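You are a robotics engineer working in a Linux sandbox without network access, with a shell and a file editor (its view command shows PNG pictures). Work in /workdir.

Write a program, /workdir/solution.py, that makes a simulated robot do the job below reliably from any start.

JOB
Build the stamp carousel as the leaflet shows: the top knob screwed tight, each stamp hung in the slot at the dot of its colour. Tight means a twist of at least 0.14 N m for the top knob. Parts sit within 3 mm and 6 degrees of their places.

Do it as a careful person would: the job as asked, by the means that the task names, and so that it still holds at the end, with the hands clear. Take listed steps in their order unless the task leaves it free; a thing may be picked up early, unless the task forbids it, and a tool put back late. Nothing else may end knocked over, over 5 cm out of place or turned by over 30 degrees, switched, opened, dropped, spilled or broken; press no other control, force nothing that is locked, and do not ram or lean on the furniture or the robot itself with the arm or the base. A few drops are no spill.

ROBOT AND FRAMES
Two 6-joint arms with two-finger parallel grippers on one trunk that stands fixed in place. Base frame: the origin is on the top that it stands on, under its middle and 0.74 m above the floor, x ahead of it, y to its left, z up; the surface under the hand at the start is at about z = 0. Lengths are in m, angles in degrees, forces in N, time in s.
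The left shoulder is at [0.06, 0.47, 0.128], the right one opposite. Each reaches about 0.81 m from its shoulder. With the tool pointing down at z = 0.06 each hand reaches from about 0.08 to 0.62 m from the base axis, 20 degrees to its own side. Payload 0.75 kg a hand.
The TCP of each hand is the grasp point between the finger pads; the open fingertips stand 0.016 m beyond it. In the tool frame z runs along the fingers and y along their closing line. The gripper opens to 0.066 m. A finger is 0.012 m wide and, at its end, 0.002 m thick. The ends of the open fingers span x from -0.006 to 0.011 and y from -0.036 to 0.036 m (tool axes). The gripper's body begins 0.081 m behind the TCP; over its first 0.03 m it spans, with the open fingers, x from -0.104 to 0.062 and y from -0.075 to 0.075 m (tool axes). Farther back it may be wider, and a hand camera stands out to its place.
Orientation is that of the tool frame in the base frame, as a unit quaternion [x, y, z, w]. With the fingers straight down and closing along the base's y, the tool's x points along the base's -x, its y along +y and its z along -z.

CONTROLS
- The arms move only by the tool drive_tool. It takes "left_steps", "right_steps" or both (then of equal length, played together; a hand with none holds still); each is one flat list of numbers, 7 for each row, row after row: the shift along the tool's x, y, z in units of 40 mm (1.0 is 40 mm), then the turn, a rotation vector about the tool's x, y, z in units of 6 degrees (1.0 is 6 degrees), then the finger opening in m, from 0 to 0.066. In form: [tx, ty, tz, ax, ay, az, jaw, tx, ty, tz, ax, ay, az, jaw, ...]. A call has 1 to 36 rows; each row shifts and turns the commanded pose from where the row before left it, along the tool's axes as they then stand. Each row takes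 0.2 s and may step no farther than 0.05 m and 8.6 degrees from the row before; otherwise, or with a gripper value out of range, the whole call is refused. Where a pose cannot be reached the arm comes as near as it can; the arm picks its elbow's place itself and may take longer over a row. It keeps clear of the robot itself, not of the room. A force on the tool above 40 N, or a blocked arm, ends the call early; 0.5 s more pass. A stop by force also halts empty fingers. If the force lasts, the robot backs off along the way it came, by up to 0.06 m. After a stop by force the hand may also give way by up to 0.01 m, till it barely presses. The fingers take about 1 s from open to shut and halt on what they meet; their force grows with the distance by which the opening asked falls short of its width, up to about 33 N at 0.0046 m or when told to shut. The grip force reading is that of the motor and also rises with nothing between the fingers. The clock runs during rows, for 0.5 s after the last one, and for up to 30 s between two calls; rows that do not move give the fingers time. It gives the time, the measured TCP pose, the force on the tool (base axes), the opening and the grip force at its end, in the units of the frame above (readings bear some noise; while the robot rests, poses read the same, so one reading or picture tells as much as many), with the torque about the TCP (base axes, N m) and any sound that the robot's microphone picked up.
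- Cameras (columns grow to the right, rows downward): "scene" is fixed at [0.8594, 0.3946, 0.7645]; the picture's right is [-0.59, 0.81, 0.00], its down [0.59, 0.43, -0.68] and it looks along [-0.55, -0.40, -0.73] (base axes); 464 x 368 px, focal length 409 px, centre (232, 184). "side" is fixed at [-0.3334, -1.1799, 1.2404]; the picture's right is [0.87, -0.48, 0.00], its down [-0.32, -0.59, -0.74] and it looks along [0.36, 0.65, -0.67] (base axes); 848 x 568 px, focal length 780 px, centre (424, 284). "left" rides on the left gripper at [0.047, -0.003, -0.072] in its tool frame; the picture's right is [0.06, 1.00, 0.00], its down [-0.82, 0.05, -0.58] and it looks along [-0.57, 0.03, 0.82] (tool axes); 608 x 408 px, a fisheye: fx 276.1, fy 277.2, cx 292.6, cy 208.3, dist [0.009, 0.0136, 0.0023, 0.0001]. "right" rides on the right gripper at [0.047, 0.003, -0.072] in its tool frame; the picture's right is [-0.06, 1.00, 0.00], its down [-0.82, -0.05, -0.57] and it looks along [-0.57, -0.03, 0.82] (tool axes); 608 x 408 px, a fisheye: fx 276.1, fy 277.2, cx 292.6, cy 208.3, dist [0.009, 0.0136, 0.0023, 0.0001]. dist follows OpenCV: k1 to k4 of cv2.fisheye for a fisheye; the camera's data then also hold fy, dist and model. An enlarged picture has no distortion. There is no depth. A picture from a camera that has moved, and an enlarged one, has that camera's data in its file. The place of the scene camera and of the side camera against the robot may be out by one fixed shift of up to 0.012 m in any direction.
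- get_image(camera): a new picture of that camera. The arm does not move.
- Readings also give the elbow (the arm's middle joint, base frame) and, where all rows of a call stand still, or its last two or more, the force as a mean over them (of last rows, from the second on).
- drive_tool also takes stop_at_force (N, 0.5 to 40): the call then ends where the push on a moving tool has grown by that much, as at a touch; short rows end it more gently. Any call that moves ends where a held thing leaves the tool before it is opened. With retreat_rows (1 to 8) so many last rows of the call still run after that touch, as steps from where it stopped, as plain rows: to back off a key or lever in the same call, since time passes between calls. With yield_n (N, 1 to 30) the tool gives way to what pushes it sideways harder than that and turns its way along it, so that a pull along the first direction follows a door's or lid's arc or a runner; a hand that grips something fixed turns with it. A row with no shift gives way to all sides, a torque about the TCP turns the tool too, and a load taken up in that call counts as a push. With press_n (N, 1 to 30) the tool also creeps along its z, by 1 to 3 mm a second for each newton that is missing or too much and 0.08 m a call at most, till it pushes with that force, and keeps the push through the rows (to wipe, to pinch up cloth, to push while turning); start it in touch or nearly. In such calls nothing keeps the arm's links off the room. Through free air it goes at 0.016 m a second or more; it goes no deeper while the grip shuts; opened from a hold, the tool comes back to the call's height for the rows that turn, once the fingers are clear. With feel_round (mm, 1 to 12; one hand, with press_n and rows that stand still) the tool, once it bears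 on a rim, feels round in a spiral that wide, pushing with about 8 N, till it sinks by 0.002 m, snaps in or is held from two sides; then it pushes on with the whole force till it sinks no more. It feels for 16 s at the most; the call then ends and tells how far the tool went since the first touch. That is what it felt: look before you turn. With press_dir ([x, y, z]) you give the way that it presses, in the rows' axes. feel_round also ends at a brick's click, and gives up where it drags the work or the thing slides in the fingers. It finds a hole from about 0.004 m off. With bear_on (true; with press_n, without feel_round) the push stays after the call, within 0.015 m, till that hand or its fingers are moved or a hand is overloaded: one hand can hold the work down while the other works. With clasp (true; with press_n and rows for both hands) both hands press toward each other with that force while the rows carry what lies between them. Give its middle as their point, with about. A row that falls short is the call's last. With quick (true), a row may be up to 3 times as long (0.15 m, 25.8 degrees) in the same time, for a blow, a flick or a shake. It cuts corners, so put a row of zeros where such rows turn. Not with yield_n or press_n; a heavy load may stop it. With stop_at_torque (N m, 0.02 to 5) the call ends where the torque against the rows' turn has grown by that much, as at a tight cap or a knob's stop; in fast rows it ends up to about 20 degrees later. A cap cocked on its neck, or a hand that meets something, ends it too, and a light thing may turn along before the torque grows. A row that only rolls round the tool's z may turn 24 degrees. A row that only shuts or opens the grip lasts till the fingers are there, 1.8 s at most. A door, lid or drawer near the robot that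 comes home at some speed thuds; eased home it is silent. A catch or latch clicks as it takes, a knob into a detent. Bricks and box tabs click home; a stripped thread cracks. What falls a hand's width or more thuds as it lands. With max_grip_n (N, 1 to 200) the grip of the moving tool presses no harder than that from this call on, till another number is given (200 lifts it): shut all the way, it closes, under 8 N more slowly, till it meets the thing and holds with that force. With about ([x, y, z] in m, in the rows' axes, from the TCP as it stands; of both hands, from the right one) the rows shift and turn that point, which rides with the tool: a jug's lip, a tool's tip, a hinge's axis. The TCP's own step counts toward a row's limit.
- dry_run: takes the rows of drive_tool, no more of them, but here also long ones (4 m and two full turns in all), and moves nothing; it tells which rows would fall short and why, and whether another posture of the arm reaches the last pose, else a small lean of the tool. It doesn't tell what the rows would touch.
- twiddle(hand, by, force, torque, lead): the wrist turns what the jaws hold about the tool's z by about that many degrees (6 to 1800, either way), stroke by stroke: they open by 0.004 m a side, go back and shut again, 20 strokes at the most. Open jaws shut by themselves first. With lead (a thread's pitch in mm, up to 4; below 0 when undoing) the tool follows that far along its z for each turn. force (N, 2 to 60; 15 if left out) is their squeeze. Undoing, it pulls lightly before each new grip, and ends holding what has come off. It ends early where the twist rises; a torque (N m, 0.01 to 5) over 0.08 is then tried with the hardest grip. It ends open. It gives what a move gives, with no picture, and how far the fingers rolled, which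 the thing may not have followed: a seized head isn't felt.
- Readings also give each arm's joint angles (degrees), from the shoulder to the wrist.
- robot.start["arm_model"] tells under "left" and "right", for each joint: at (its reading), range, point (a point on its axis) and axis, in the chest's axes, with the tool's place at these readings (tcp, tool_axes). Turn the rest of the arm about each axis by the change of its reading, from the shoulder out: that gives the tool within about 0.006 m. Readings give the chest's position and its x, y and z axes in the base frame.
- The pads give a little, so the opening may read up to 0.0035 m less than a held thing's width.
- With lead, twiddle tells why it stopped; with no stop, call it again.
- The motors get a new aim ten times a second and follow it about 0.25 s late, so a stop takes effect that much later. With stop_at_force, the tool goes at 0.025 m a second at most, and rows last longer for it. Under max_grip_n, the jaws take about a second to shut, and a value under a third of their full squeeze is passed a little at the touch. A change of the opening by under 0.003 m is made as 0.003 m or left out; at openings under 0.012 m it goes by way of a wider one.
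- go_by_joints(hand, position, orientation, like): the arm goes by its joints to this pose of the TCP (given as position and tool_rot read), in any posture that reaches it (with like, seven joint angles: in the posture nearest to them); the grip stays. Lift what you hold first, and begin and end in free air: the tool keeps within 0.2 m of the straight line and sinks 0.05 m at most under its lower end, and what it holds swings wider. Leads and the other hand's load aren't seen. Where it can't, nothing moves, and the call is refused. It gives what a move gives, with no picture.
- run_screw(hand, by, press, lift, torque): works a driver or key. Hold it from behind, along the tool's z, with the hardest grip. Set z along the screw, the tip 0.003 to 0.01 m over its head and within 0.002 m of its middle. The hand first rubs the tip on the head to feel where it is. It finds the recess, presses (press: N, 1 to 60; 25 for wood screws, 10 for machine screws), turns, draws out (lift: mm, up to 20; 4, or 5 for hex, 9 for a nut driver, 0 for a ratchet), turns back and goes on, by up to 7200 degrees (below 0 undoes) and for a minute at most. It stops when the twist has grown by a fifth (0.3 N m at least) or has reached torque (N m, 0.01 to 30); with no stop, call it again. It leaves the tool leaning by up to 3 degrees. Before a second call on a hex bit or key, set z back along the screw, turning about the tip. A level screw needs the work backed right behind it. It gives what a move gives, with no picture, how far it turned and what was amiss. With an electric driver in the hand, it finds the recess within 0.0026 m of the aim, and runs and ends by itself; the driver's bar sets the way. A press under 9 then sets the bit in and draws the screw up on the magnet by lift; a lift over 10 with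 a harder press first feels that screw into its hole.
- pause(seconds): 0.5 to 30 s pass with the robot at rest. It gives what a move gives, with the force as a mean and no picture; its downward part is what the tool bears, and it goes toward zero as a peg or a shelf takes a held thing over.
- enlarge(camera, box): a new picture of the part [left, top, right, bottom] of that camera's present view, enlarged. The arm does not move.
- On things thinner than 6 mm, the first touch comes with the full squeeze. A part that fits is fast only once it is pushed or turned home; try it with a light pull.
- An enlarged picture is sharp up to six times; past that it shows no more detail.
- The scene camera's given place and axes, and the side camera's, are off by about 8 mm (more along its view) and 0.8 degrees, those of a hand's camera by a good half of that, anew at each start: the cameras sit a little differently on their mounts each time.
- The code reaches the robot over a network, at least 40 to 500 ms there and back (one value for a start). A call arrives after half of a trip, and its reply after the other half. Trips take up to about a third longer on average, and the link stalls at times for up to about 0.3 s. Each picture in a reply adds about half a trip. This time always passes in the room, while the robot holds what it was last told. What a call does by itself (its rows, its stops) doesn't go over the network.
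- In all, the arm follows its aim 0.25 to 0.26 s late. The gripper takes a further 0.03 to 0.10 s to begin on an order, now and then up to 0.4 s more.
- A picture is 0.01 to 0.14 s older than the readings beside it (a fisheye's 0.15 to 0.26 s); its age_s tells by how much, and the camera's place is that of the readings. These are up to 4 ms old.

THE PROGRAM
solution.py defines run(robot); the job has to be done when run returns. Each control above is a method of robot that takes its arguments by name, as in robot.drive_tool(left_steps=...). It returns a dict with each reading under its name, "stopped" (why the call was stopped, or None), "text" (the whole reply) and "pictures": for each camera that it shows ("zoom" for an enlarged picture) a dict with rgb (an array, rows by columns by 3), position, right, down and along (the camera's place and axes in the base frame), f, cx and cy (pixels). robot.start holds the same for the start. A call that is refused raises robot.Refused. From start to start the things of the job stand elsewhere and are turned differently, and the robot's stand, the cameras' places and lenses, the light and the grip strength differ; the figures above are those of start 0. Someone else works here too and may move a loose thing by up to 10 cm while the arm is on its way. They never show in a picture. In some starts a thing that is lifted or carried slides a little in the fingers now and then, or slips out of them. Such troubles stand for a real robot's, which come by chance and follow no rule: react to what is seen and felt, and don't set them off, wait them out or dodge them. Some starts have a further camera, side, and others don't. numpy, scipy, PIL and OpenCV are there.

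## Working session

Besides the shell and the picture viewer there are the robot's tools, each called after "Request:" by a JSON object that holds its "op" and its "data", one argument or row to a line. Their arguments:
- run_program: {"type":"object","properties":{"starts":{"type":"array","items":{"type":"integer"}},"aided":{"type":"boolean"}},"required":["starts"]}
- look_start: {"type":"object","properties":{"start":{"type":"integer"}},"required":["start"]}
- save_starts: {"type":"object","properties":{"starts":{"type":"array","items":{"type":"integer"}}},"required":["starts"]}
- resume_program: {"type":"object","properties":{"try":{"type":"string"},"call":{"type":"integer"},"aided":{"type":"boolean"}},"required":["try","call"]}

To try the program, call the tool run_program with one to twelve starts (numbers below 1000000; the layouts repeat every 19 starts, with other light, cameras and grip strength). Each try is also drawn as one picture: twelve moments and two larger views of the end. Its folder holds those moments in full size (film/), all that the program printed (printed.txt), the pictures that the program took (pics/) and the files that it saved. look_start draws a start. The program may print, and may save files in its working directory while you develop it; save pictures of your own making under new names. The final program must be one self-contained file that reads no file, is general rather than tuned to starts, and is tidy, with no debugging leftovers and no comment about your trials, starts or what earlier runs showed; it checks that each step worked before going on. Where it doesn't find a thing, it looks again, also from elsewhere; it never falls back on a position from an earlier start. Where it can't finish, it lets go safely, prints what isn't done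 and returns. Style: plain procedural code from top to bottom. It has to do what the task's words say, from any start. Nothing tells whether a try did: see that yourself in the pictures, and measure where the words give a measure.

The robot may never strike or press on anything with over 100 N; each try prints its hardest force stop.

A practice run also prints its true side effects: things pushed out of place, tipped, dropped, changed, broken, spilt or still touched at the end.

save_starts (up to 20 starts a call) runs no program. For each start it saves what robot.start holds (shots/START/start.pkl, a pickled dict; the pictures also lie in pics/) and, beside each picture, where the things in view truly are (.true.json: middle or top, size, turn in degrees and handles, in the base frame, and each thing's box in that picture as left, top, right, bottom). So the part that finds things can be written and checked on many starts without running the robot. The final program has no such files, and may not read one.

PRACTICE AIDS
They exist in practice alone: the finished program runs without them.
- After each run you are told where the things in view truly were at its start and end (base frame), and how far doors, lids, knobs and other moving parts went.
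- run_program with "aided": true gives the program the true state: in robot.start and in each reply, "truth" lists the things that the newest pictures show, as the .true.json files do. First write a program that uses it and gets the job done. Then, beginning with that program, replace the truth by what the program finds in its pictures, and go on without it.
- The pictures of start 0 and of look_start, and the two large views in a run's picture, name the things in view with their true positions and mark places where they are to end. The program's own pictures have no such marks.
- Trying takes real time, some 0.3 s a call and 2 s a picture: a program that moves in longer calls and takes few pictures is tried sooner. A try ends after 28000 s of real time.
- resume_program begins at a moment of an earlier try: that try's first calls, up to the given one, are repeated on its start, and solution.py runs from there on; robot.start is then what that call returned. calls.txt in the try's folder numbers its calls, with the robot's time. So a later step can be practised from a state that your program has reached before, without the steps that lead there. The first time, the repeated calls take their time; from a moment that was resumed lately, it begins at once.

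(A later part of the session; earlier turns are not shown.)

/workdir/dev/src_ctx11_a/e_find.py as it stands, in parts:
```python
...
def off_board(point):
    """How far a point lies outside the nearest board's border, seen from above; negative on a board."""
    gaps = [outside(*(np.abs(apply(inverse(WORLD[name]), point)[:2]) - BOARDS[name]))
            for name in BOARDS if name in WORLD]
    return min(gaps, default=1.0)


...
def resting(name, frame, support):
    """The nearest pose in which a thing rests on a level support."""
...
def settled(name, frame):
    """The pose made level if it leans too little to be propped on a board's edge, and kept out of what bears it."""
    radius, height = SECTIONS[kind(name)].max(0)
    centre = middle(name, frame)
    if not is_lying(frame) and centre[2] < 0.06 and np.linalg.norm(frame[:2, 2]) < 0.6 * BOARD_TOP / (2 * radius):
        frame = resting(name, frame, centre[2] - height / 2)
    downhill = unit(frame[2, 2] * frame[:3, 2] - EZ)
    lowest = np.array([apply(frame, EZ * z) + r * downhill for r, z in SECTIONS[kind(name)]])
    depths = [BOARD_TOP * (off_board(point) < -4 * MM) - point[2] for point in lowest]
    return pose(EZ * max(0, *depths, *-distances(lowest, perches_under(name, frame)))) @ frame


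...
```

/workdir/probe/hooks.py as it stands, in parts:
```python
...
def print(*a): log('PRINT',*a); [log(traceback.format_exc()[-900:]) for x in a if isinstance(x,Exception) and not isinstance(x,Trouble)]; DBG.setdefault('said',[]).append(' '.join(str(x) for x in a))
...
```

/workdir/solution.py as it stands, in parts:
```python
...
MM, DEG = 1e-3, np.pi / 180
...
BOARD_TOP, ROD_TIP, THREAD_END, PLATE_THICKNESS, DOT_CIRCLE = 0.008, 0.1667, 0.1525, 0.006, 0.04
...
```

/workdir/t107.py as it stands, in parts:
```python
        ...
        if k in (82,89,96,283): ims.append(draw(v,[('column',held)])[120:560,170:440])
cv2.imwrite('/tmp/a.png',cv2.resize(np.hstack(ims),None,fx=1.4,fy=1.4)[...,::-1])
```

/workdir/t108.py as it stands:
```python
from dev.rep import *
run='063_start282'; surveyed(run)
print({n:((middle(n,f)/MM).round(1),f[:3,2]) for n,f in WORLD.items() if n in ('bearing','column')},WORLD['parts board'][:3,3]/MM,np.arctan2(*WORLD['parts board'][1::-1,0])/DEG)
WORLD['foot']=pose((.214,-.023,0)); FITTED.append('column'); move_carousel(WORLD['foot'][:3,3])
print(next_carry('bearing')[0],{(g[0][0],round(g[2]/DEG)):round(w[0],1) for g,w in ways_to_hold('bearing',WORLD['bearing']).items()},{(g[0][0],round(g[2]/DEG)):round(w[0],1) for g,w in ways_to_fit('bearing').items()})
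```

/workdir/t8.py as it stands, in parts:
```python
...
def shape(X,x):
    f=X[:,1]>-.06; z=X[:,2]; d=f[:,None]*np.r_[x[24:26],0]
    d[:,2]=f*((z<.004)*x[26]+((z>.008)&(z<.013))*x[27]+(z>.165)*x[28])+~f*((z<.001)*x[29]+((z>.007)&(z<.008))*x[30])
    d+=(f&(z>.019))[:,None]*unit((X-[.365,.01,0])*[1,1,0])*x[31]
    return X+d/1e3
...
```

```bash
cd /workdir && cat > e.py <<'EOF'
#!/usr/bin/env python3
from dev.ed import *
sub('e_find.py',"""        frame = resting(name, frame, centre[2] - height / 2)
    downhill""","""        underside = centre[2] - height / 2
        on_board = underside > BOARD_TOP / 2 and off_board(centre) < 4 * MM
        frame = resting(name, frame, max(underside, BOARD_TOP * on_board))
    downhill""")
EOF
python e.py && cat src/*.py > solution.py && diff dev/solution_062.py solution.py; rm -f /tmp/sv_063_start282.pkl; python t108.py; grep -n "settled(" solution.py; sed -n 1,25p dev/lib.py
```

```text
815c815,817
<         frame = resting(name, frame, centre[2] - height / 2)
---
>         underside = centre[2] - height / 2
>         on_board = underside > BOARD_TOP / 2 and off_board(centre) < 4 * MM
>         frame = resting(name, frame, max(underside, BOARD_TOP * on_board))
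{'bearing': (array([360.2, 383.8,  13. ]), array([0., 0., 1.])), 'column': (array([344.4, 343.9,  38. ]), array([ 0., -0.,  1.]))} [263.1  285.26  -0.09] -17.4024731340098
('left', 'bearing', np.float64(-0.4886921905584123)) {('l', 0): np.float64(0.0), ('l', -15): np.float64(0.0), ('l', 15): np.float64(0.0), ('l', -28): np.float64(0.1), ('l', 28): np.float64(0.0), ('l', -42): np.float64(0.5), ('l', 42): np.float64(0.0), ('l', -55): np.float64(1.2)} {('l', -15): np.float64(0.6), ('l', 15): np.float64(0.6), ('l', -28): np.float64(0.0), ('l', 28): np.float64(0.6), ('l', -42): np.float64(0.1), ('l', 42): np.float64(0.1), ('r', -15): np.float64(0.6), ('r', 15): np.float64(0.6), ('r', -28): np.float64(0.0), ('r', 28): np.float64(0.6), ('r', -42): np.float64(0.1), ('r', 42): np.float64(0.1)}
810:def settled(name, frame):
886:    return merit(frame), settled('column', frame)
902:    return quality(name, frames[0], views), settled(name, frames[0])
1776:                found, frame = True, settled(name, leaning)
import sys,pickle,glob,time,importlib,types
import numpy as np, cv2
sys.path.insert(0,'/workdir')
from mont import mont
np.set_printoptions(precision=2,suppress=True,linewidth=200)
src=''.join(open(f).read() for f in sorted(glob.glob('/workdir/src/*.py')))
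open('/tmp/S.py','w').write(src); sys.path.insert(0,'/tmp')
import S
from S import *
def load(d):
    L=pickle.load(open(d+'/log.pkl','rb')); ARMS.clear(); views=[]; fingers={}; truth={}
    for l in L:
        h=l['hand']
        if h not in ARMS: ARMS[h]=dict(errors=np.zeros(12),given_mount=l['given'],mount=l['given'],load=None)
        ARMS[h].update(q=l['q'],width=l['w']); v=make_view(h,l['pic']); v['truth']=l['truth']
        for t in l['truth'] or []: truth[t['name']+(str(t['centre']) if t['name']=='round stamp' else '')]=t
        if l['kind']=='fingers': fingers[h]=v
        else: views.append(v)
    return views,fingers,list(truth.values())
def draw(view,items,scale=1,mask=False,gain=1.3):
    im=np.clip(view['rgb']*gain,0,255).astype(np.uint8)
    if mask: im[view['clear']<.5,0]=110
    im=cv2.resize(im,None,fx=scale,fy=scale,interpolation=cv2.INTER_CUBIC)
    for name,frame in items:
        for u in shown_edges(view,name,frame)[1]:
```

```bash
cd /workdir && cp solution.py dev/solution_065.py && python -m py_compile solution.py && awk 'length>120' solution.py | wc -l
```

```text
0
```

Request:
{"op": "run_program", "data": {
  "starts": [286,287,288,289,290,291,292,293,294,295],
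  "aided": false
}}

```text
start 286: the program ran to its end; ended at 1054 s after 612 calls; force stops 0; side effects: none; picture: runs/065_start286/film.png
truly, at the start (base frame, m): carousel foot middle [0.265, 0.01, 0.083], turned -90.0 degrees; chrome column middle [0.286, 0.317, 0.038], turned -89.0 degrees; brass bearing middle [0.226, 0.316, 0.013], turned -89.0 degrees; slotted plate middle [0.233, 0.203, 0.02], turned -89.0 degrees; teal collar middle [0.166, 0.315, 0.018], turned -89.0 degrees; clip dish middle [0.329, -0.39, 0.018], turned -93.0 degrees; round stamp middle [0.3, -0.2, 0.04], turned -90.0 degrees; round stamp middle [0.22, -0.258, 0.04], turned -90.0 degrees; round stamp middle [0.393, -0.317, 0.013], turned 93.0 degrees; round stamp middle [0.22, -0.142, 0.04], turned -90.0 degrees; round stamp middle [0.212, -0.326, 0.04], turned 88.0 degrees; round stamp middle [0.34, -0.256, 0.04], turned 107.0 degrees; round stamp middle [0.22, -0.2, 0.04], turned -90.0 degrees; round stamp middle [0.3, -0.142, 0.04], turned -90.0 degrees; top knob middle [0.264, -0.386, 0.019], turned -165.0 degrees; leaflet middle [0.474, -0.052, 0.133], turned -91.0 degrees
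truly, at the end (base frame, m): carousel foot middle [0.227, -0.016, 0.083], turned -93.0 degrees; chrome column middle [0.227, -0.016, 0.05], turned -124.0 degrees; brass bearing middle [0.227, -0.016, 0.085], turned -21.0 degrees; slotted plate middle [0.227, -0.016, 0.102], turned -132.0 degrees; teal collar middle [0.227, -0.016, 0.124], turned -143.0 degrees; clip dish middle [0.227, -0.016, 0.144], turned -63.0 degrees; round stamp middle [0.186, -0.061, 0.083], turned -86.0 degrees; round stamp middle [0.229, -0.076, 0.083], turned -44.0 degrees; round stamp middle [0.273, -0.057, 0.083], turned -12.0 degrees; round stamp middle [0.289, -0.012, 0.083], turned 35.0 degrees; round stamp middle [0.268, 0.031, 0.083], turned -92.0 degrees; round stamp middle [0.223, 0.046, 0.083], turned -30.0 degrees; round stamp middle [0.181, 0.025, 0.083], turned 173.0 degrees; round stamp middle [0.165, -0.018, 0.083], turned -145.0 degrees; top knob middle [0.227, -0.016, 0.166], turned -122.0 degrees; stamp board middle [0.255, -0.27, 0.004], turned -90.0 degrees
The carousel is built.

start 287: the program ran to its end; ended at 1350 s after 776 calls; force stops 0; side effects: none; picture: runs/065_start287/film.png
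truly, at the start (base frame, m): carousel foot middle [0.365, 0.01, 0.083], turned -90.0 degrees; chrome column middle [0.452, 0.353, 0.01], turned 99.0 degrees; brass bearing middle [0.374, 0.396, 0.011], turned -66.0 degrees; slotted plate middle [0.343, 0.228, 0.02], turned -82.0 degrees; teal collar middle [0.261, 0.33, 0.018], turned -82.0 degrees; clip dish middle [0.448, -0.399, 0.018], turned -139.0 degrees; round stamp middle [0.4, -0.2, 0.04], turned -90.0 degrees; round stamp middle [0.32, -0.258, 0.04], turned -90.0 degrees; round stamp middle [0.428, -0.316, 0.04], turned 124.0 degrees; round stamp middle [0.32, -0.142, 0.04], turned -90.0 degrees; round stamp middle [0.32, -0.316, 0.04], turned -90.0 degrees; round stamp middle [0.438, -0.25, 0.04], turned 134.0 degrees; round stamp middle [0.32, -0.2, 0.04], turned -90.0 degrees; round stamp middle [0.4, -0.142, 0.04], turned -90.0 degrees; top knob middle [0.325, -0.372, 0.019], turned 60.0 degrees; stamp board middle [0.355, -0.27, 0.004], turned -90.0 degrees
truly, at the end (base frame, m): carousel foot middle [0.231, -0.034, 0.083], turned -93.0 degrees; chrome column middle [0.231, -0.034, 0.05], turned -167.0 degrees; brass bearing middle [0.231, -0.034, 0.085], turned -180.0 degrees; slotted plate middle [0.23, -0.034, 0.102], turned -95.0 degrees; teal collar middle [0.23, -0.034, 0.124], turned -110.0 degrees; clip dish middle [0.23, -0.034, 0.144], turned -55.0 degrees; round stamp middle [0.224, -0.095, 0.083], turned -36.0 degrees; round stamp middle [0.27, -0.082, 0.083], turned 9.0 degrees; round stamp middle [0.291, -0.04, 0.083], turned -86.0 degrees; round stamp middle [0.278, 0.006, 0.083], turned 81.0 degrees; round stamp middle [0.234, 0.027, 0.083], turned 92.0 degrees; round stamp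 middle [0.19, 0.012, 0.083], turned 54.0 degrees; round stamp middle [0.169, -0.029, 0.083], turned -139.0 degrees; round stamp middle [0.181, -0.073, 0.083], turned -88.0 degrees; top knob middle [0.231, -0.034, 0.166], turned 75.0 degrees; stamp board middle [0.355, -0.27, 0.004], turned -90.0 degrees
Trying again: stopped in row 6 (left hand): the held thing left the tool; the commanded pose is now the measured one
The blue is not in its place yet.
Trying again: the carousel is not where it was
The carousel is built.

start 288: the program ran to its end; ended at 1001 s after 588 calls; force stops 0; side effects: none; picture: runs/065_start288/film.png
truly, at the start (base frame, m): carousel foot middle [0.365, 0.01, 0.083], turned -90.0 degrees; chrome column middle [0.418, 0.372, 0.038], turned 144.0 degrees; brass bearing middle [0.352, 0.355, 0.013], turned -93.0 degrees; slotted plate middle [0.353, 0.242, 0.02], turned -93.0 degrees; teal collar middle [0.292, 0.358, 0.018], turned -93.0 degrees; clip dish middle [0.4, -0.388, 0.018], turned -90.0 degrees; round stamp middle [0.4, -0.2, 0.04], turned -90.0 degrees; round stamp middle [0.32, -0.258, 0.04], turned -90.0 degrees; round stamp middle [0.371, -0.312, 0.04], turned -94.0 degrees; round stamp middle [0.32, -0.142, 0.04], turned -90.0 degrees; round stamp middle [0.32, -0.316, 0.04], turned -90.0 degrees; round stamp middle [0.504, -0.27, 0.013], turned 92.0 degrees; round stamp middle [0.32, -0.2, 0.04], turned -90.0 degrees; round stamp middle [0.4, -0.142, 0.04], turned -90.0 degrees; top knob middle [0.339, -0.377, 0.019], turned 44.0 degrees; stamp board middle [0.355, -0.27, 0.004], turned -90.0 degrees
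truly, at the end (base frame, m): carousel foot middle [0.235, -0.044, 0.083], turned -98.0 degrees; chrome column middle [0.236, -0.044, 0.05], turned 81.0 degrees; brass bearing middle [0.236, -0.044, 0.085], turned -44.0 degrees; slotted plate middle [0.236, -0.044, 0.102], turned -135.0 degrees; teal collar middle [0.236, -0.044, 0.124], turned -150.0 degrees; clip dish middle [0.236, -0.044, 0.144], turned -17.0 degrees; round stamp middle [0.192, -0.089, 0.083], turned -86.0 degrees; round stamp middle [0.237, -0.105, 0.083], turned -41.0 degrees; round stamp middle [0.28, -0.086, 0.083], turned 10.0 degrees; round stamp middle [0.298, -0.043, 0.083], turned -14.0 degrees; round stamp middle [0.281, 0.0, 0.083], turned 106.0 degrees; round stamp middle [0.235, 0.017, 0.083], turned 101.0 degrees; round stamp middle [0.192, 0.0, 0.083], turned 177.0 degrees; round stamp middle [0.174, -0.043, 0.083], turned -140.0 degrees; top knob middle [0.235, -0.044, 0.166], turned 46.0 degrees; stamp board middle [0.355, -0.27, 0.004], turned -90.0 degrees
The carousel is built.

start 289: the program ran to its end; ended at 1065 s after 592 calls; force stops 0; side effects: none; picture: runs/065_start289/film.png
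truly, at the start (base frame, m): carousel foot middle [0.365, 0.01, 0.083], turned -90.0 degrees; chrome column middle [0.4, 0.351, 0.038], turned 49.0 degrees; brass bearing middle [0.353, 0.329, 0.013], turned -93.0 degrees; slotted plate middle [0.353, 0.216, 0.02], turned -93.0 degrees; teal collar middle [0.293, 0.333, 0.018], turned -93.0 degrees; clip dish middle [0.449, -0.383, 0.017], turned -173.0 degrees; round stamp middle [0.4, -0.2, 0.04], turned -90.0 degrees; round stamp middle [0.273, -0.247, 0.04], turned -19.0 degrees; round stamp middle [0.4, -0.316, 0.04], turned -90.0 degrees; round stamp middle [0.32, -0.142, 0.04], turned -90.0 degrees; round stamp middle [0.228, -0.396, 0.032], turned -30.0 degrees; round stamp middle [0.4, -0.258, 0.04], turned -90.0 degrees; round stamp middle [0.32, -0.2, 0.04], turned -90.0 degrees; round stamp middle [0.4, -0.142, 0.04], turned -90.0 degrees; top knob middle [0.374, -0.401, 0.019], turned 19.0 degrees; stamp board middle [0.355, -0.27, 0.004], turned -90.0 degrees
truly, at the end (base frame, m): carousel foot middle [0.232, -0.045, 0.083], turned -96.0 degrees; chrome column middle [0.233, -0.045, 0.05], turned 11.0 degrees; brass bearing middle [0.233, -0.045, 0.085], turned -51.0 degrees; slotted plate middle [0.233, -0.045, 0.102], turned -142.0 degrees; teal collar middle [0.233, -0.045, 0.124], turned -157.0 degrees; clip dish middle [0.233, -0.045, 0.144], turned 152.0 degrees; round stamp middle [0.184, -0.084, 0.083], turned -90.0 degrees; round stamp middle [0.225, -0.106, 0.083], turned 19.0 degrees; round stamp middle [0.27, -0.094, 0.083], turned 11.0 degrees; round stamp middle [0.295, -0.053, 0.083], turned -11.0 degrees; round stamp middle [0.281, -0.009, 0.083], turned 165.0 degrees; round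 stamp middle [0.241, 0.016, 0.083], turned 137.0 degrees; round stamp middle [0.195, 0.004, 0.083], turned 169.0 degrees; round stamp middle [0.17, -0.036, 0.083], turned -144.0 degrees; top knob middle [0.232, -0.045, 0.166], turned 83.0 degrees; stamp board middle [0.355, -0.27, 0.004], turned -90.0 degrees
Trying again: the dish is not where it was
The carousel is built.

start 290: the program ran to its end; ended at 1069 s after 600 calls; force stops 0; side effects: none; picture: runs/065_start290/film.png
truly, at the start (base frame, m): carousel foot middle [0.365, 0.01, 0.083], turned -90.0 degrees; chrome column middle [0.404, 0.335, 0.038], turned -10.0 degrees; brass bearing middle [0.461, 0.343, 0.011], turned 151.0 degrees; slotted plate middle [0.339, 0.225, 0.02], turned -100.0 degrees; teal collar middle [0.294, 0.348, 0.018], turned -100.0 degrees; clip dish middle [0.4, -0.388, 0.018], turned -90.0 degrees; round stamp middle [0.4, -0.2, 0.04], turned -90.0 degrees; round stamp middle [0.32, -0.258, 0.04], turned -90.0 degrees; round stamp middle [0.338, -0.306, 0.04], turned -107.0 degrees; round stamp middle [0.32, -0.142, 0.04], turned -90.0 degrees; round stamp middle [0.27, -0.31, 0.04], turned -146.0 degrees; round stamp middle [0.433, -0.269, 0.04], turned 69.0 degrees; round stamp middle [0.32, -0.2, 0.04], turned -90.0 degrees; round stamp middle [0.4, -0.142, 0.04], turned -90.0 degrees; top knob middle [0.32, -0.388, 0.019], turned 0.0 degrees; carousel parts board middle [0.339, 0.259, 0.004], turned -100.0 degrees
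truly, at the end (base frame, m): carousel foot middle [0.236, -0.043, 0.083], turned -101.0 degrees; chrome column middle [0.237, -0.043, 0.05], turned -74.0 degrees; brass bearing middle [0.237, -0.043, 0.085], turned 114.0 degrees; slotted plate middle [0.237, -0.043, 0.102], turned -136.0 degrees; teal collar middle [0.237, -0.043, 0.124], turned -153.0 degrees; clip dish middle [0.237, -0.043, 0.144], turned -46.0 degrees; round stamp middle [0.193, -0.084, 0.083], turned -86.0 degrees; round stamp middle [0.237, -0.104, 0.083], turned -44.0 degrees; round stamp middle [0.279, -0.087, 0.083], turned 3.0 degrees; round stamp middle [0.299, -0.043, 0.083], turned -6.0 degrees; round stamp middle [0.282, -0.001, 0.083], turned 43.0 degrees; round stamp middle [0.237, 0.02, 0.083], turned -49.0 degrees; round stamp middle [0.194, 0.002, 0.083], turned 175.0 degrees; round stamp middle [0.175, -0.04, 0.083], turned -138.0 degrees; top knob middle [0.236, -0.043, 0.166], turned 49.0 degrees; stamp board middle [0.355, -0.27, 0.004], turned -90.0 degrees
The carousel is built.

start 291: the program ran to its end; ended at 1226 s after 656 calls; force stops 0; side effects: none; picture: runs/065_start291/film.png
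truly, at the start (base frame, m): carousel foot middle [0.315, -0.04, 0.083], turned -90.0 degrees; chrome column middle [0.339, 0.304, 0.038], turned -56.0 degrees; brass bearing middle [0.401, 0.278, 0.01], turned 79.0 degrees; slotted plate middle [0.289, 0.156, 0.02], turned -94.0 degrees; teal collar middle [0.192, 0.347, 0.009], turned 12.0 degrees; clip dish middle [0.407, -0.349, 0.016], turned -179.0 degrees; round stamp middle [0.35, -0.25, 0.04], turned -90.0 degrees; round stamp middle [0.219, -0.296, 0.04], turned -150.0 degrees; round stamp middle [0.312, -0.394, 0.04], turned -23.0 degrees; round stamp middle [0.27, -0.192, 0.04], turned -90.0 degrees; round stamp middle [0.252, -0.37, 0.04], turned 96.0 degrees; round stamp middle [0.442, -0.305, 0.013], turned -115.0 degrees; round stamp middle [0.27, -0.25, 0.04], turned -90.0 degrees; round stamp middle [0.35, -0.192, 0.04], turned -90.0 degrees; top knob middle [0.444, -0.452, 0.011], turned -127.0 degrees; carousel parts board middle [0.286, 0.19, 0.004], turned -94.0 degrees
truly, at the end (base frame, m): carousel foot middle [0.241, -0.047, 0.083], turned -94.0 degrees; chrome column middle [0.242, -0.047, 0.05], turned -68.0 degrees; brass bearing middle [0.242, -0.047, 0.085], turned 34.0 degrees; slotted plate middle [0.242, -0.047, 0.102], turned -136.0 degrees; teal collar middle [0.242, -0.047, 0.124], turned 176.0 degrees; clip dish middle [0.242, -0.047, 0.144], turned 178.0 degrees; round stamp middle [0.198, -0.09, 0.083], turned -82.0 degrees; round stamp middle [0.242, -0.107, 0.083], turned -107.0 degrees; round stamp middle [0.286, -0.09, 0.083], turned 95.0 degrees; round stamp middle [0.305, -0.047, 0.083], turned 39.0 degrees; round stamp middle [0.288, -0.003, 0.083], turned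 -71.0 degrees; round stamp middle [0.242, 0.014, 0.083], turned -57.0 degrees; round stamp middle [0.199, -0.003, 0.083], turned 178.0 degrees; round stamp middle [0.18, -0.044, 0.083], turned -134.0 degrees; top knob middle [0.241, -0.047, 0.166], turned 159.0 degrees; stamp board middle [0.305, -0.32, 0.004], turned -90.0 degrees
The carousel is built.

start 292: the program ran to its end; ended at 1107 s after 609 calls; force stops 0; side effects: none; picture: runs/065_start292/film.png
truly, at the start (base frame, m): carousel foot middle [0.265, -0.04, 0.083], turned -90.0 degrees; chrome column middle [0.299, 0.303, 0.038], turned -92.0 degrees; brass bearing middle [0.32, 0.358, 0.01], turned -89.0 degrees; slotted plate middle [0.24, 0.192, 0.02], turned -92.0 degrees; teal collar middle [0.179, 0.308, 0.018], turned -92.0 degrees; clip dish middle [0.3, -0.438, 0.018], turned -90.0 degrees; round stamp middle [0.3, -0.25, 0.04], turned -90.0 degrees; round stamp middle [0.22, -0.308, 0.04], turned -90.0 degrees; round stamp middle [0.323, -0.379, 0.04], turned 8.0 degrees; round stamp middle [0.22, -0.192, 0.04], turned -90.0 degrees; round stamp middle [0.12, -0.345, 0.013], turned 66.0 degrees; round stamp middle [0.332, -0.31, 0.04], turned -9.0 degrees; round stamp middle [0.22, -0.25, 0.04], turned -90.0 degrees; round stamp middle [0.3, -0.192, 0.04], turned -90.0 degrees; top knob middle [0.22, -0.438, 0.019], turned 0.0 degrees; leaflet middle [0.486, -0.154, 0.133], turned -95.0 degrees
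truly, at the end (base frame, m): carousel foot middle [0.265, -0.04, 0.083], turned -90.0 degrees; chrome column middle [0.266, -0.04, 0.05], turned -136.0 degrees; brass bearing middle [0.266, -0.04, 0.085], turned 153.0 degrees; slotted plate middle [0.266, -0.04, 0.102], turned -137.0 degrees; teal collar middle [0.266, -0.04, 0.124], turned 146.0 degrees; clip dish middle [0.266, -0.04, 0.144], turned -102.0 degrees; round stamp middle [0.221, -0.082, 0.083], turned -90.0 degrees; round stamp middle [0.263, -0.102, 0.083], turned -43.0 degrees; round stamp middle [0.308, -0.085, 0.083], turned 133.0 degrees; round stamp middle [0.327, -0.044, 0.083], turned 33.0 degrees; round stamp middle [0.311, 0.002, 0.083], turned -41.0 degrees; round stamp middle [0.268, 0.021, 0.083], turned -133.0 degrees; round stamp middle [0.224, 0.007, 0.083], turned 175.0 degrees; round stamp middle [0.204, -0.036, 0.083], turned -138.0 degrees; top knob middle [0.265, -0.04, 0.166], turned 32.0 degrees; stamp board middle [0.255, -0.32, 0.004], turned -90.0 degrees
The carousel is built.

start 293: the program ran to its end; ended at 1141 s after 664 calls; force stops 0; side effects: none; picture: runs/065_start293/film.png
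truly, at the start (base frame, m): carousel foot middle [0.315, -0.04, 0.083], turned -90.0 degrees; chrome column middle [0.364, 0.311, 0.038], turned -83.0 degrees; brass bearing middle [0.37, 0.361, 0.011], turned 8.0 degrees; slotted plate middle [0.26, 0.218, 0.02], turned -103.0 degrees; teal collar middle [0.219, 0.36, 0.018], turned 150.0 degrees; clip dish middle [0.353, -0.447, 0.018], turned 24.0 degrees; round stamp middle [0.35, -0.25, 0.04], turned -90.0 degrees; round stamp middle [0.27, -0.308, 0.04], turned -90.0 degrees; round stamp middle [0.449, -0.361, 0.013], turned 82.0 degrees; round stamp middle [0.27, -0.192, 0.04], turned -90.0 degrees; round stamp middle [0.27, -0.366, 0.04], turned -90.0 degrees; round stamp middle [0.327, -0.348, 0.04], turned -155.0 degrees; round stamp middle [0.27, -0.25, 0.04], turned -90.0 degrees; round stamp middle [0.35, -0.192, 0.04], turned -90.0 degrees; top knob middle [0.288, -0.44, 0.019], turned 79.0 degrees; leaflet middle [0.555, -0.04, 0.133], turned -90.0 degrees
truly, at the end (base frame, m): carousel foot middle [0.236, -0.04, 0.083], turned -92.0 degrees; chrome column middle [0.236, -0.041, 0.05], turned -97.0 degrees; brass bearing middle [0.236, -0.04, 0.085], turned -113.0 degrees; slotted plate middle [0.236, -0.041, 0.102], turned -141.0 degrees; teal collar middle [0.236, -0.04, 0.124], turned -178.0 degrees; clip dish middle [0.236, -0.04, 0.144], turned 62.0 degrees; round stamp middle [0.189, -0.079, 0.083], turned -91.0 degrees; round stamp middle [0.23, -0.101, 0.083], turned -46.0 degrees; round stamp middle [0.275, -0.088, 0.083], turned 23.0 degrees; round stamp middle [0.298, -0.047, 0.083], turned 31.0 degrees; round stamp middle [0.284, -0.003, 0.083], turned 101.0 degrees; round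 stamp middle [0.242, 0.02, 0.083], turned 75.0 degrees; round stamp middle [0.197, 0.007, 0.083], turned 173.0 degrees; round stamp middle [0.175, -0.033, 0.083], turned -142.0 degrees; top knob middle [0.236, -0.04, 0.166], turned 140.0 degrees; stamp board middle [0.305, -0.32, 0.004], turned -90.0 degrees
The carousel is built.

start 294: the program ran to its end; ended at 988 s after 572 calls; force stops 0; side effects: none; picture: runs/065_start294/film.png
truly, at the start (base frame, m): carousel foot middle [0.315, -0.04, 0.083], turned -90.0 degrees; chrome column middle [0.344, 0.311, 0.038], turned -2.0 degrees; brass bearing middle [0.395, 0.355, 0.005], turned -12.0 degrees; slotted plate middle [0.31, 0.175, 0.02], turned -85.0 degrees; teal collar middle [0.234, 0.282, 0.018], turned -85.0 degrees; clip dish middle [0.332, -0.474, 0.017], turned 106.0 degrees; round stamp middle [0.35, -0.25, 0.04], turned -90.0 degrees; round stamp middle [0.27, -0.308, 0.04], turned -90.0 degrees; round stamp middle [0.315, -0.356, 0.04], turned 178.0 degrees; round stamp middle [0.27, -0.192, 0.04], turned -90.0 degrees; round stamp middle [0.248, -0.381, 0.04], turned -138.0 degrees; round stamp middle [0.394, -0.308, 0.04], turned 38.0 degrees; round stamp middle [0.27, -0.25, 0.04], turned -90.0 degrees; round stamp middle [0.35, -0.192, 0.04], turned -90.0 degrees; top knob middle [0.27, -0.438, 0.019], turned 0.0 degrees; leaflet middle [0.555, -0.009, 0.133], turned -92.0 degrees
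truly, at the end (base frame, m): carousel foot middle [0.242, -0.049, 0.083], turned -92.0 degrees; chrome column middle [0.242, -0.049, 0.05], turned -28.0 degrees; brass bearing middle [0.242, -0.049, 0.085], turned -80.0 degrees; slotted plate middle [0.242, -0.049, 0.102], turned -138.0 degrees; teal collar middle [0.242, -0.049, 0.124], turned -146.0 degrees; clip dish middle [0.242, -0.049, 0.144], turned -147.0 degrees; round stamp middle [0.196, -0.09, 0.083], turned -81.0 degrees; round stamp middle [0.24, -0.111, 0.083], turned -40.0 degrees; round stamp middle [0.284, -0.094, 0.083], turned -73.0 degrees; round stamp middle [0.305, -0.052, 0.083], turned 41.0 degrees; round stamp middle [0.288, -0.009, 0.083], turned 63.0 degrees; round stamp middle [0.245, 0.012, 0.083], turned -84.0 degrees; round stamp middle [0.2, -0.004, 0.083], turned 178.0 degrees; round stamp middle [0.18, -0.045, 0.083], turned -138.0 degrees; top knob middle [0.242, -0.049, 0.166], turned 100.0 degrees; stamp board middle [0.305, -0.32, 0.004], turned -90.0 degrees
The carousel is built.

start 295: the program ran to its end; ended at 1157 s after 633 calls; force stops 0; side effects: none; picture: runs/065_start295/film.png
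truly, at the start (base frame, m): carousel foot middle [0.315, 0.06, 0.083], turned -90.0 degrees; chrome column middle [0.371, 0.4, 0.038], turned -28.0 degrees; brass bearing middle [0.294, 0.396, 0.013], turned -105.0 degrees; slotted plate middle [0.271, 0.286, 0.02], turned -105.0 degrees; teal collar middle [0.236, 0.412, 0.018], turned -105.0 degrees; clip dish middle [0.37, -0.343, 0.018], turned 48.0 degrees; round stamp middle [0.35, -0.15, 0.04], turned -90.0 degrees; round stamp middle [0.252, -0.207, 0.04], turned -105.0 degrees; round stamp middle [0.365, -0.271, 0.04], turned 6.0 degrees; round stamp middle [0.27, -0.092, 0.04], turned -90.0 degrees; round stamp middle [0.232, -0.276, 0.04], turned 104.0 degrees; round stamp middle [0.35, -0.208, 0.04], turned -90.0 degrees; round stamp middle [0.27, -0.15, 0.04], turned -90.0 degrees; round stamp middle [0.35, -0.092, 0.04], turned -90.0 degrees; top knob middle [0.294, -0.419, 0.011], turned 109.0 degrees; stamp board middle [0.305, -0.22, 0.004], turned -90.0 degrees
truly, at the end (base frame, m): carousel foot middle [0.207, 0.007, 0.083], turned -96.0 degrees; chrome column middle [0.207, 0.007, 0.05], turned -101.0 degrees; brass bearing middle [0.208, 0.007, 0.085], turned -90.0 degrees; slotted plate middle [0.207, 0.007, 0.102], turned -131.0 degrees; teal collar middle [0.207, 0.007, 0.124], turned -136.0 degrees; clip dish middle [0.207, 0.007, 0.144], turned 68.0 degrees; round stamp middle [0.167, -0.039, 0.083], turned -88.0 degrees; round stamp middle [0.212, -0.053, 0.083], turned -61.0 degrees; round stamp middle [0.254, -0.032, 0.083], turned 112.0 degrees; round stamp middle [0.269, 0.012, 0.083], turned 130.0 degrees; round stamp middle [0.247, 0.055, 0.083], turned -77.0 degrees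; round stamp middle [0.202, 0.069, 0.083], turned 139.0 degrees; round stamp middle [0.161, 0.049, 0.083], turned -178.0 degrees; round stamp middle [0.146, 0.004, 0.083], turned -146.0 degrees; top knob middle [0.207, 0.007, 0.166], turned -50.0 degrees; carousel parts board middle [0.274, 0.319, 0.004], turned -105.0 degrees
The carousel is built.
```

```bash
cd /workdir && cat > t110.py <<'EOF'
import numpy as np
D={286:((227,-16,-132),[(186,-61),(229,-76),(273,-57),(289,-12),(268,31),(223,46),(181,25),(165,-18)]),
287:((230,-34,-95),[(224,-95),(270,-82),(291,-40),(278,6),(234,27),(190,12),(169,-29),(181,-73)]),
288:((236,-44,-135),[(192,-89),(237,-105),(280,-86),(298,-43),(281,0),(235,17),(192,0),(174,-43)]),
289:((233,-45,-142),[(184,-84),(225,-106),(270,-94),(295,-53),(281,-9),(241,16),(195,4),(170,-36)]),
290:((237,-43,-136),[(193,-84),(237,-104),(279,-87),(299,-43),(282,-1),(237,20),(194,2),(175,-40)]),
291:((242,-47,-136),[(198,-90),(242,-107),(286,-90),(305,-47),(288,-3),(242,14),(199,-3),(180,-44)]),
292:((266,-40,-137),[(221,-82),(263,-102),(308,-85),(327,-44),(311,2),(268,21),(224,7),(204,-36)]),
293:((236,-41,-141),[(189,-79),(230,-101),(275,-88),(298,-47),(284,-3),(242,20),(197,7),(175,-33)]),
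294:((242,-49,-138),[(196,-90),(240,-111),(284,-94),(305,-52),(288,-9),(245,12),(200,-4),(180,-45)]),
295:((207,7,-131),[(167,-39),(212,-53),(254,-32),(269,12),(247,55),(202,69),(161,49),(146,4)])}
for s,((x,y,a),P) in D.items():
    t=np.radians(a+45*np.arange(8)); N=np.c_[x+62*np.cos(t),y+62*np.sin(t)]
    print(s,np.linalg.norm(np.array(P)-N,axis=1).round(1))
EOF
python t110.py; ls runs/065_start287/film; grep -n -i "stop\|thud\|sound" runs/065_start287/calls.txt | head -20; sed -n 1,5p runs/065_start287/calls.txt; ls runs/065_start287/pics | grep png | tr '\n' ' ' | head -c 5000
```

```text
286 [1.2 2.3 0.5 0.8 1.  0.8 0.5 1.2]
287 [1.  0.5 1.  0.5 1.6 1.5 0.9 1.7]
288 [1.2 1.4 1.8 1.  1.2 1.4 0.2 1. ]
289 [0.8 0.7 1.2 0.6 2.3 0.7 0.2 2.1]
290 [2.2 1.5 1.2 1.1 1.1 1.5 0.4 1.9]
291 [0.6 2.3 1.9 1.5 1.7 1.5 0.6 1.9]
292 [0.4 0.8 0.4 2.1 0.4 1.  1.7 1.8]
293 [1.6 1.7 1.2 0.6 1.  0.8 0.2 1.7]
294 [0.5 1.2 1.2 1.1 1.5 0.9 1.2 0.8]
295 [1.  2.  1.7 0.7 1.4 0.7 1.5 1.6]
00_0s.png
01_45s.png
02_80s.png
03_151s.png
04_236s.png
05_345s.png
06_437s.png
07_605s.png
08_842s.png
09_1097s.png
10_1218s.png
11_1350s.png
1 1.2 s drive_tool
2 2.0 s go_by_joints
3 3.1 s drive_tool
4 3.9 s go_by_joints
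5 7.5 s drive_tool
000_left.png 000_right.png 000_scene.png 000_side.png 010_left.png 012_left.png 015_left.png 017_left.png 020_left.png 024_left.png 026_left.png 030_right.png 033_right.png 035_right.png 038_right.png 040_right.png 044_right.png 046_right.png 052_left.png 055_left.png 066_left.png 070_zoom.png 073_zoom.png 078_zoom.png 082_zoom.png 090_zoom.png 092_zoom.png 097_zoom.png 100_zoom.png 102_zoom.png 104_zoom.png 108_zoom.png 111_zoom.png 114_zoom.png 117_zoom.png 120_left.png 121_zoom.png 126_zoom.png 128_zoom.png 133_zoom.png 137_zoom.png 139_zoom.png 141_zoom.png 146_zoom.png 149_zoom.png 151_zoom.png 154_left.png 155_zoom.png 158_left.png 161_left.png 172_left.png 174_left.png 176_left.png 178_left.png 182_left.png 184_left.png 189_left.png 191_left.png 197_left.png 200_zoom.png 202_zoom.png 204_left.png 208_left.png 210_left.png 214_left.png 216_left.png 219_left.png 222_zoom.png 224_zoom.png 230_zoom.png 232_zoom.png 234_zoom.png 236_zoom.png 244_zoom.png 251_zoom.png 257_zoom.png 264_zoom.png 267_zoom.png 270_zoom.png 273_left.png 274_zoom.png 279_zoom.png 281_zoom.png 286_zoom.png 288_zoom.png 290_zoom.png 293_zoom.png 300_zoom.png 302_zoom.png 304_zoom.png 307_right.png 308_zoom.png 311_zoom.png 313_zoom.png 319_zoom.png 321_zoom.png 323_zoom.png 325_zoom.png 329_zoom.png 333_zoom.png 342_zoom.png 351_zoom.png 358_zoom.png 367_zoom.png 381_zoom.png 388_zoom.png 395_zoom.png 403_zoom.png 417_right.png 421_zoom.png 423_zoom.png 428_zoom.png 430_zoom.png 431_right.png 435_zoom.png 436_right.png 438_zoom.png 439_right.png 443_right.png 444_zoom.png 447_zoom.png 450_zoom.png 455_zoom.png 457_zoom.png 458_right.png 462_zoom.png 463_right.png 465_zoom.png 466_right.png 470_right.png 471_zoom.png 474_zoom.png 476_zoom.png 481_zoom.png 484_zoom.png 485_right.png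 489_zoom.png 490_right.png 492_zoom.png 493_right.png 497_right.png 498_zoom.png 501_zoom.png 503_zoom.png 508_zoom.png 510_zoom.png 511_right.png 516_zoom.png 517_right.png 519_zoom.png 520_right.png 524_right.png 525_zoom.png 528_zoom.png 530_zoom.png 535_zoom.png 537_zoom.png 538_right.png 542_zoom.png 543_right.png 545_zoom.png 546_right.png 550_right.png 551_zoom.png 555_zoom.png 557_zoom.png 562_zoom.png 564_zoom.png 565_right.png 569_zoom.png 570_right.png 572_zoom.png 573_right.png 577_right.png 578_zoom.png 581_zoom.png 583_zoom.png 588_zoom.png 591_zoom.png 592_right.png 596_zoom.png 597_right.png 599_zoom.png 600_right.png 604_right.png 605_zoom.png 608_zoom.png 610_zoom.png 615_zoom.png 617_zoom.png 618_right.png 621_zoom.png 622_right.png 624_zoom.png 625_right.png 629_right.png 630_zoom.png 632_zoom.png 636_zoom.png 639_zoom.png 641_zoom.png 646_zoom.png 647_left.png 649_zoom.png 650_left.png 654_left.png 655_zoom.png 658_zoom.png 660_zoom.png 665_zoom.png 666_left.png 668_zoom.png 669_left.png 673_left.png 674_zoom.png 677_zoom.png 679_zoom.png 685_zoom.png 686_left.png 688_zoom.png 689_left.png 691_zoom.png 692_left.png 694_zoom.png 695_left.png 700_left.png 701_zoom.png 704_left.png 706_left.png 708_left.png 710_left.png 713_left.png 715_left.png 720_zoom.png 722_zoom.png 727_zoom.png 728_right.png 730_zoom.png 731_right.png 734_zoom.png 736_zoom.png 743_right.png 745_right.png 747_right.png 749_right.png 751_right.png 754_right.png 756_right.png 760_left.png 762_left.png 764_left.png 766_left.png 768_left.png 771_left.png 773_left.png 777_zoom.png 779_zoom.png 785_zoom.png 787_zoom.png 796_zoom.png 798_zoom.png 803_zoom.png 805_zoom.png 806_left.png 810_zoom.png 811_left.png 813_zoom.png 814_left.png 816_zoom.png 817_left.png 821_left.png 822_zoom.png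 824_zoom.png 827_zoom.png 
```

View /workdir/runs/065_start287/film.png

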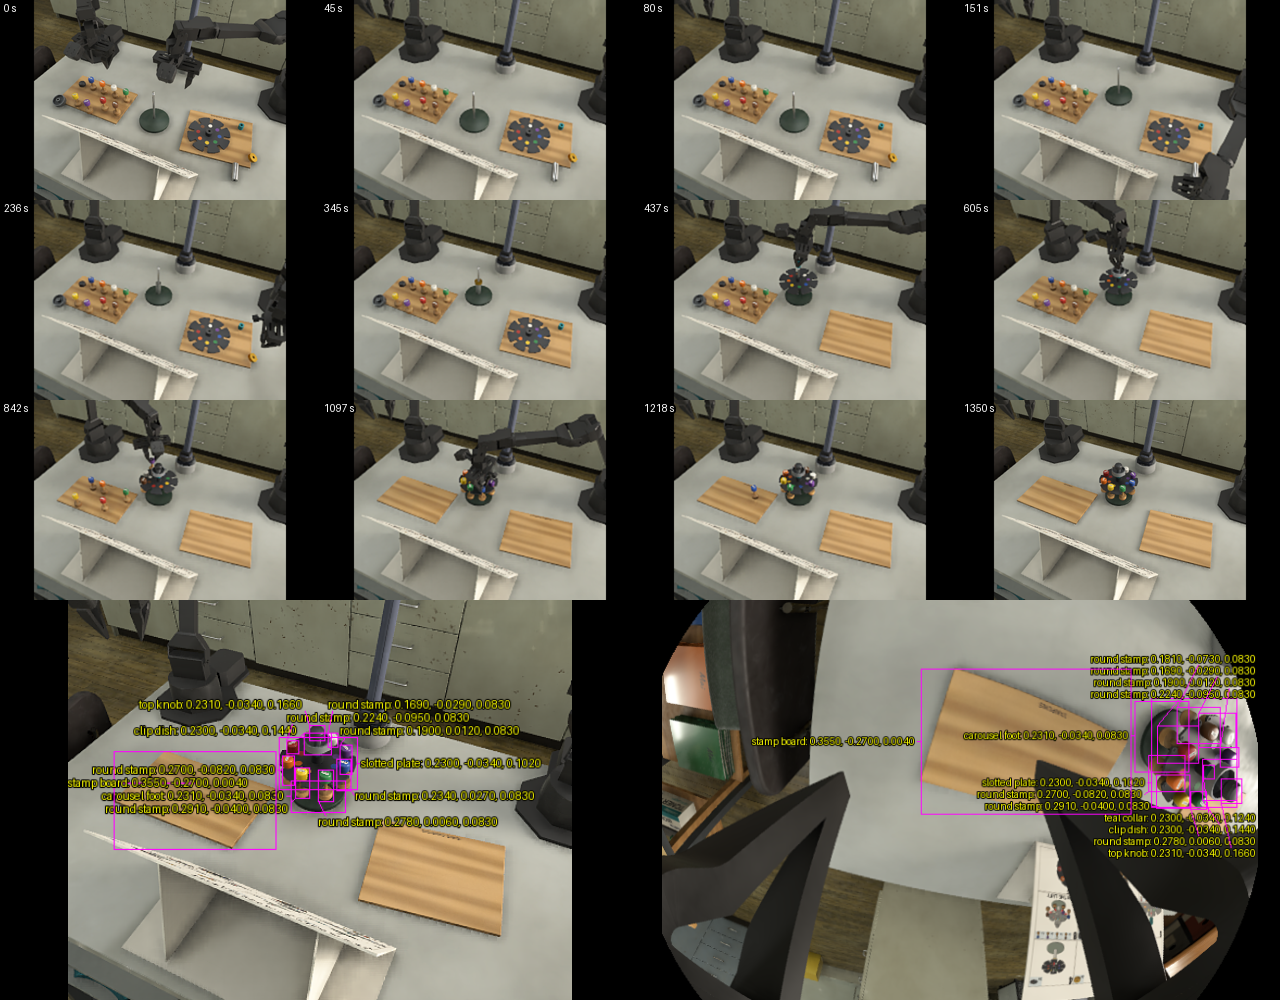

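```bash
cd /workdir && cat > t111.py <<'EOF'
import cv2,glob,numpy as np
def tile(fs,out,cols,w=250,h=200):
    ims=[]
    for f in fs:
        im=cv2.imread(f); s=min(w/im.shape[1],h/im.shape[0]); im=cv2.resize(im,None,fx=s,fy=s,interpolation=cv2.INTER_AREA)
        c=np.zeros((h,w,3),np.uint8); c[:im.shape[0],:im.shape[1]]=im[:h,:w]
        cv2.putText(c,f.split('start')[1][:3]+' '+f.split('/')[-1][:-4],(3,14),0,.45,(0,255,255),1); ims.append(c)
    while len(ims)%cols: ims.append(ims[0]*0)
    cv2.imwrite(out,np.vstack([np.hstack(ims[i:i+cols]) for i in range(0,len(ims),cols)]))
g=lambda r,ns:[glob.glob(f'runs/065_start{r}/pics/{n:03d}_*.png')[0] for n in ns]
tile(g(287,[158,161,172,174,178,182,685,688,691,694,700,701,720,722,727,728,730,731,734,736]),'/tmp/a.png',5)
fs=[]
for r in range(286,296):
    z=sorted(glob.glob(f'runs/065_start{r}/pics/*zoom.png'),key=lambda f:int(f.split('/')[-1].split('_')[0])); fs.append(z[-2])
tile(fs,'/tmp/b.png',5,310,310)
EOF
python t111.py; ls runs/065_start289/pics | grep png | tr '\n' ' ' | cut -c700-1500
```

```text
g 168_left.png 172_zoom.png 174_zoom.png 179_zoom.png 181_zoom.png 184_zoom.png 186_zoom.png 190_zoom.png 192_zoom.png 194_zoom.png 197_left.png 198_zoom.png 203_zoom.png 207_right.png 209_right.png 211_right.png 213_right.png 217_right.png 219_right.png 224_zoom.png 226_zoom.png 231_zoom.png 233_zoom.png 235_zoom.png 237_zoom.png 242_zoom.png 244_zoom.png 248_zoom.png 251_right.png 252_zoom.png 255_zoom.png 257_zoom.png 262_zoom.png 265_zoom.png 267_zoom.png 269_zoom.png 273_zoom.png 277_zoom.png 284_zoom.png 295_zoom.png 305_zoom.png 314_zoom.png 322_zoom.png 330_zoom.png 336_zoom.png 345_zoom.png 352_right.png 356_zoom.png 358_zoom.png 363_zoom.png 366_zoom.png 367_right.png 371_zoom.png 372_right.png 374_zoom.png 375_right.png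 379_right.png 380_zoom.png 383_zoom.png 385_zoom.png 391_zoo
```

View /tmp/a.png

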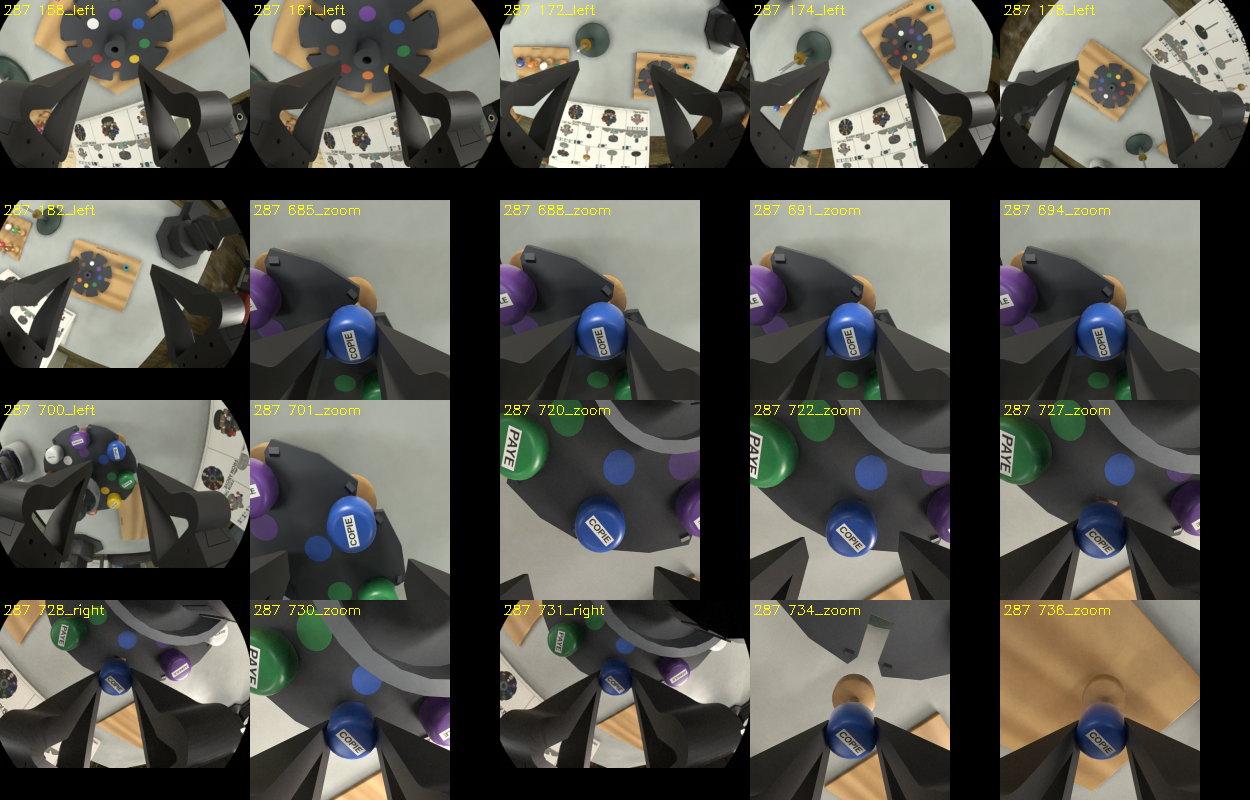

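View /tmp/b.png

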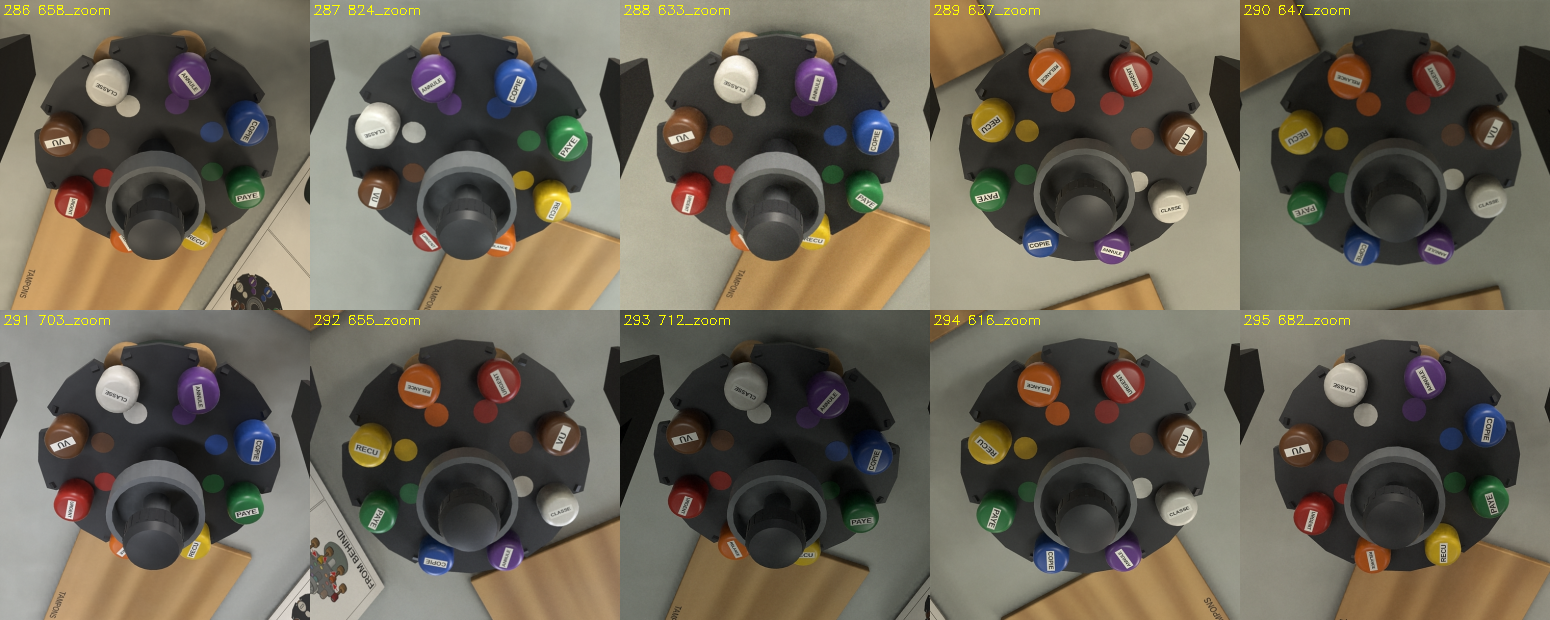

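```bash
cd /workdir && python - <<'EOF'
exec(open('t111.py').read().split("tile(g(287")[0])
import glob
early=sorted(glob.glob('runs/065_start289/pics/0[34]*_right.png'))
tile(early[3:6]+g(289,[203,213,217,219,224]),'/tmp/a.png',4,380,260)
EOF
cmp solution.py runs/065_start295/solution.py && echo "solution.py is the tested file"
```

```text
solution.py is the tested file
```

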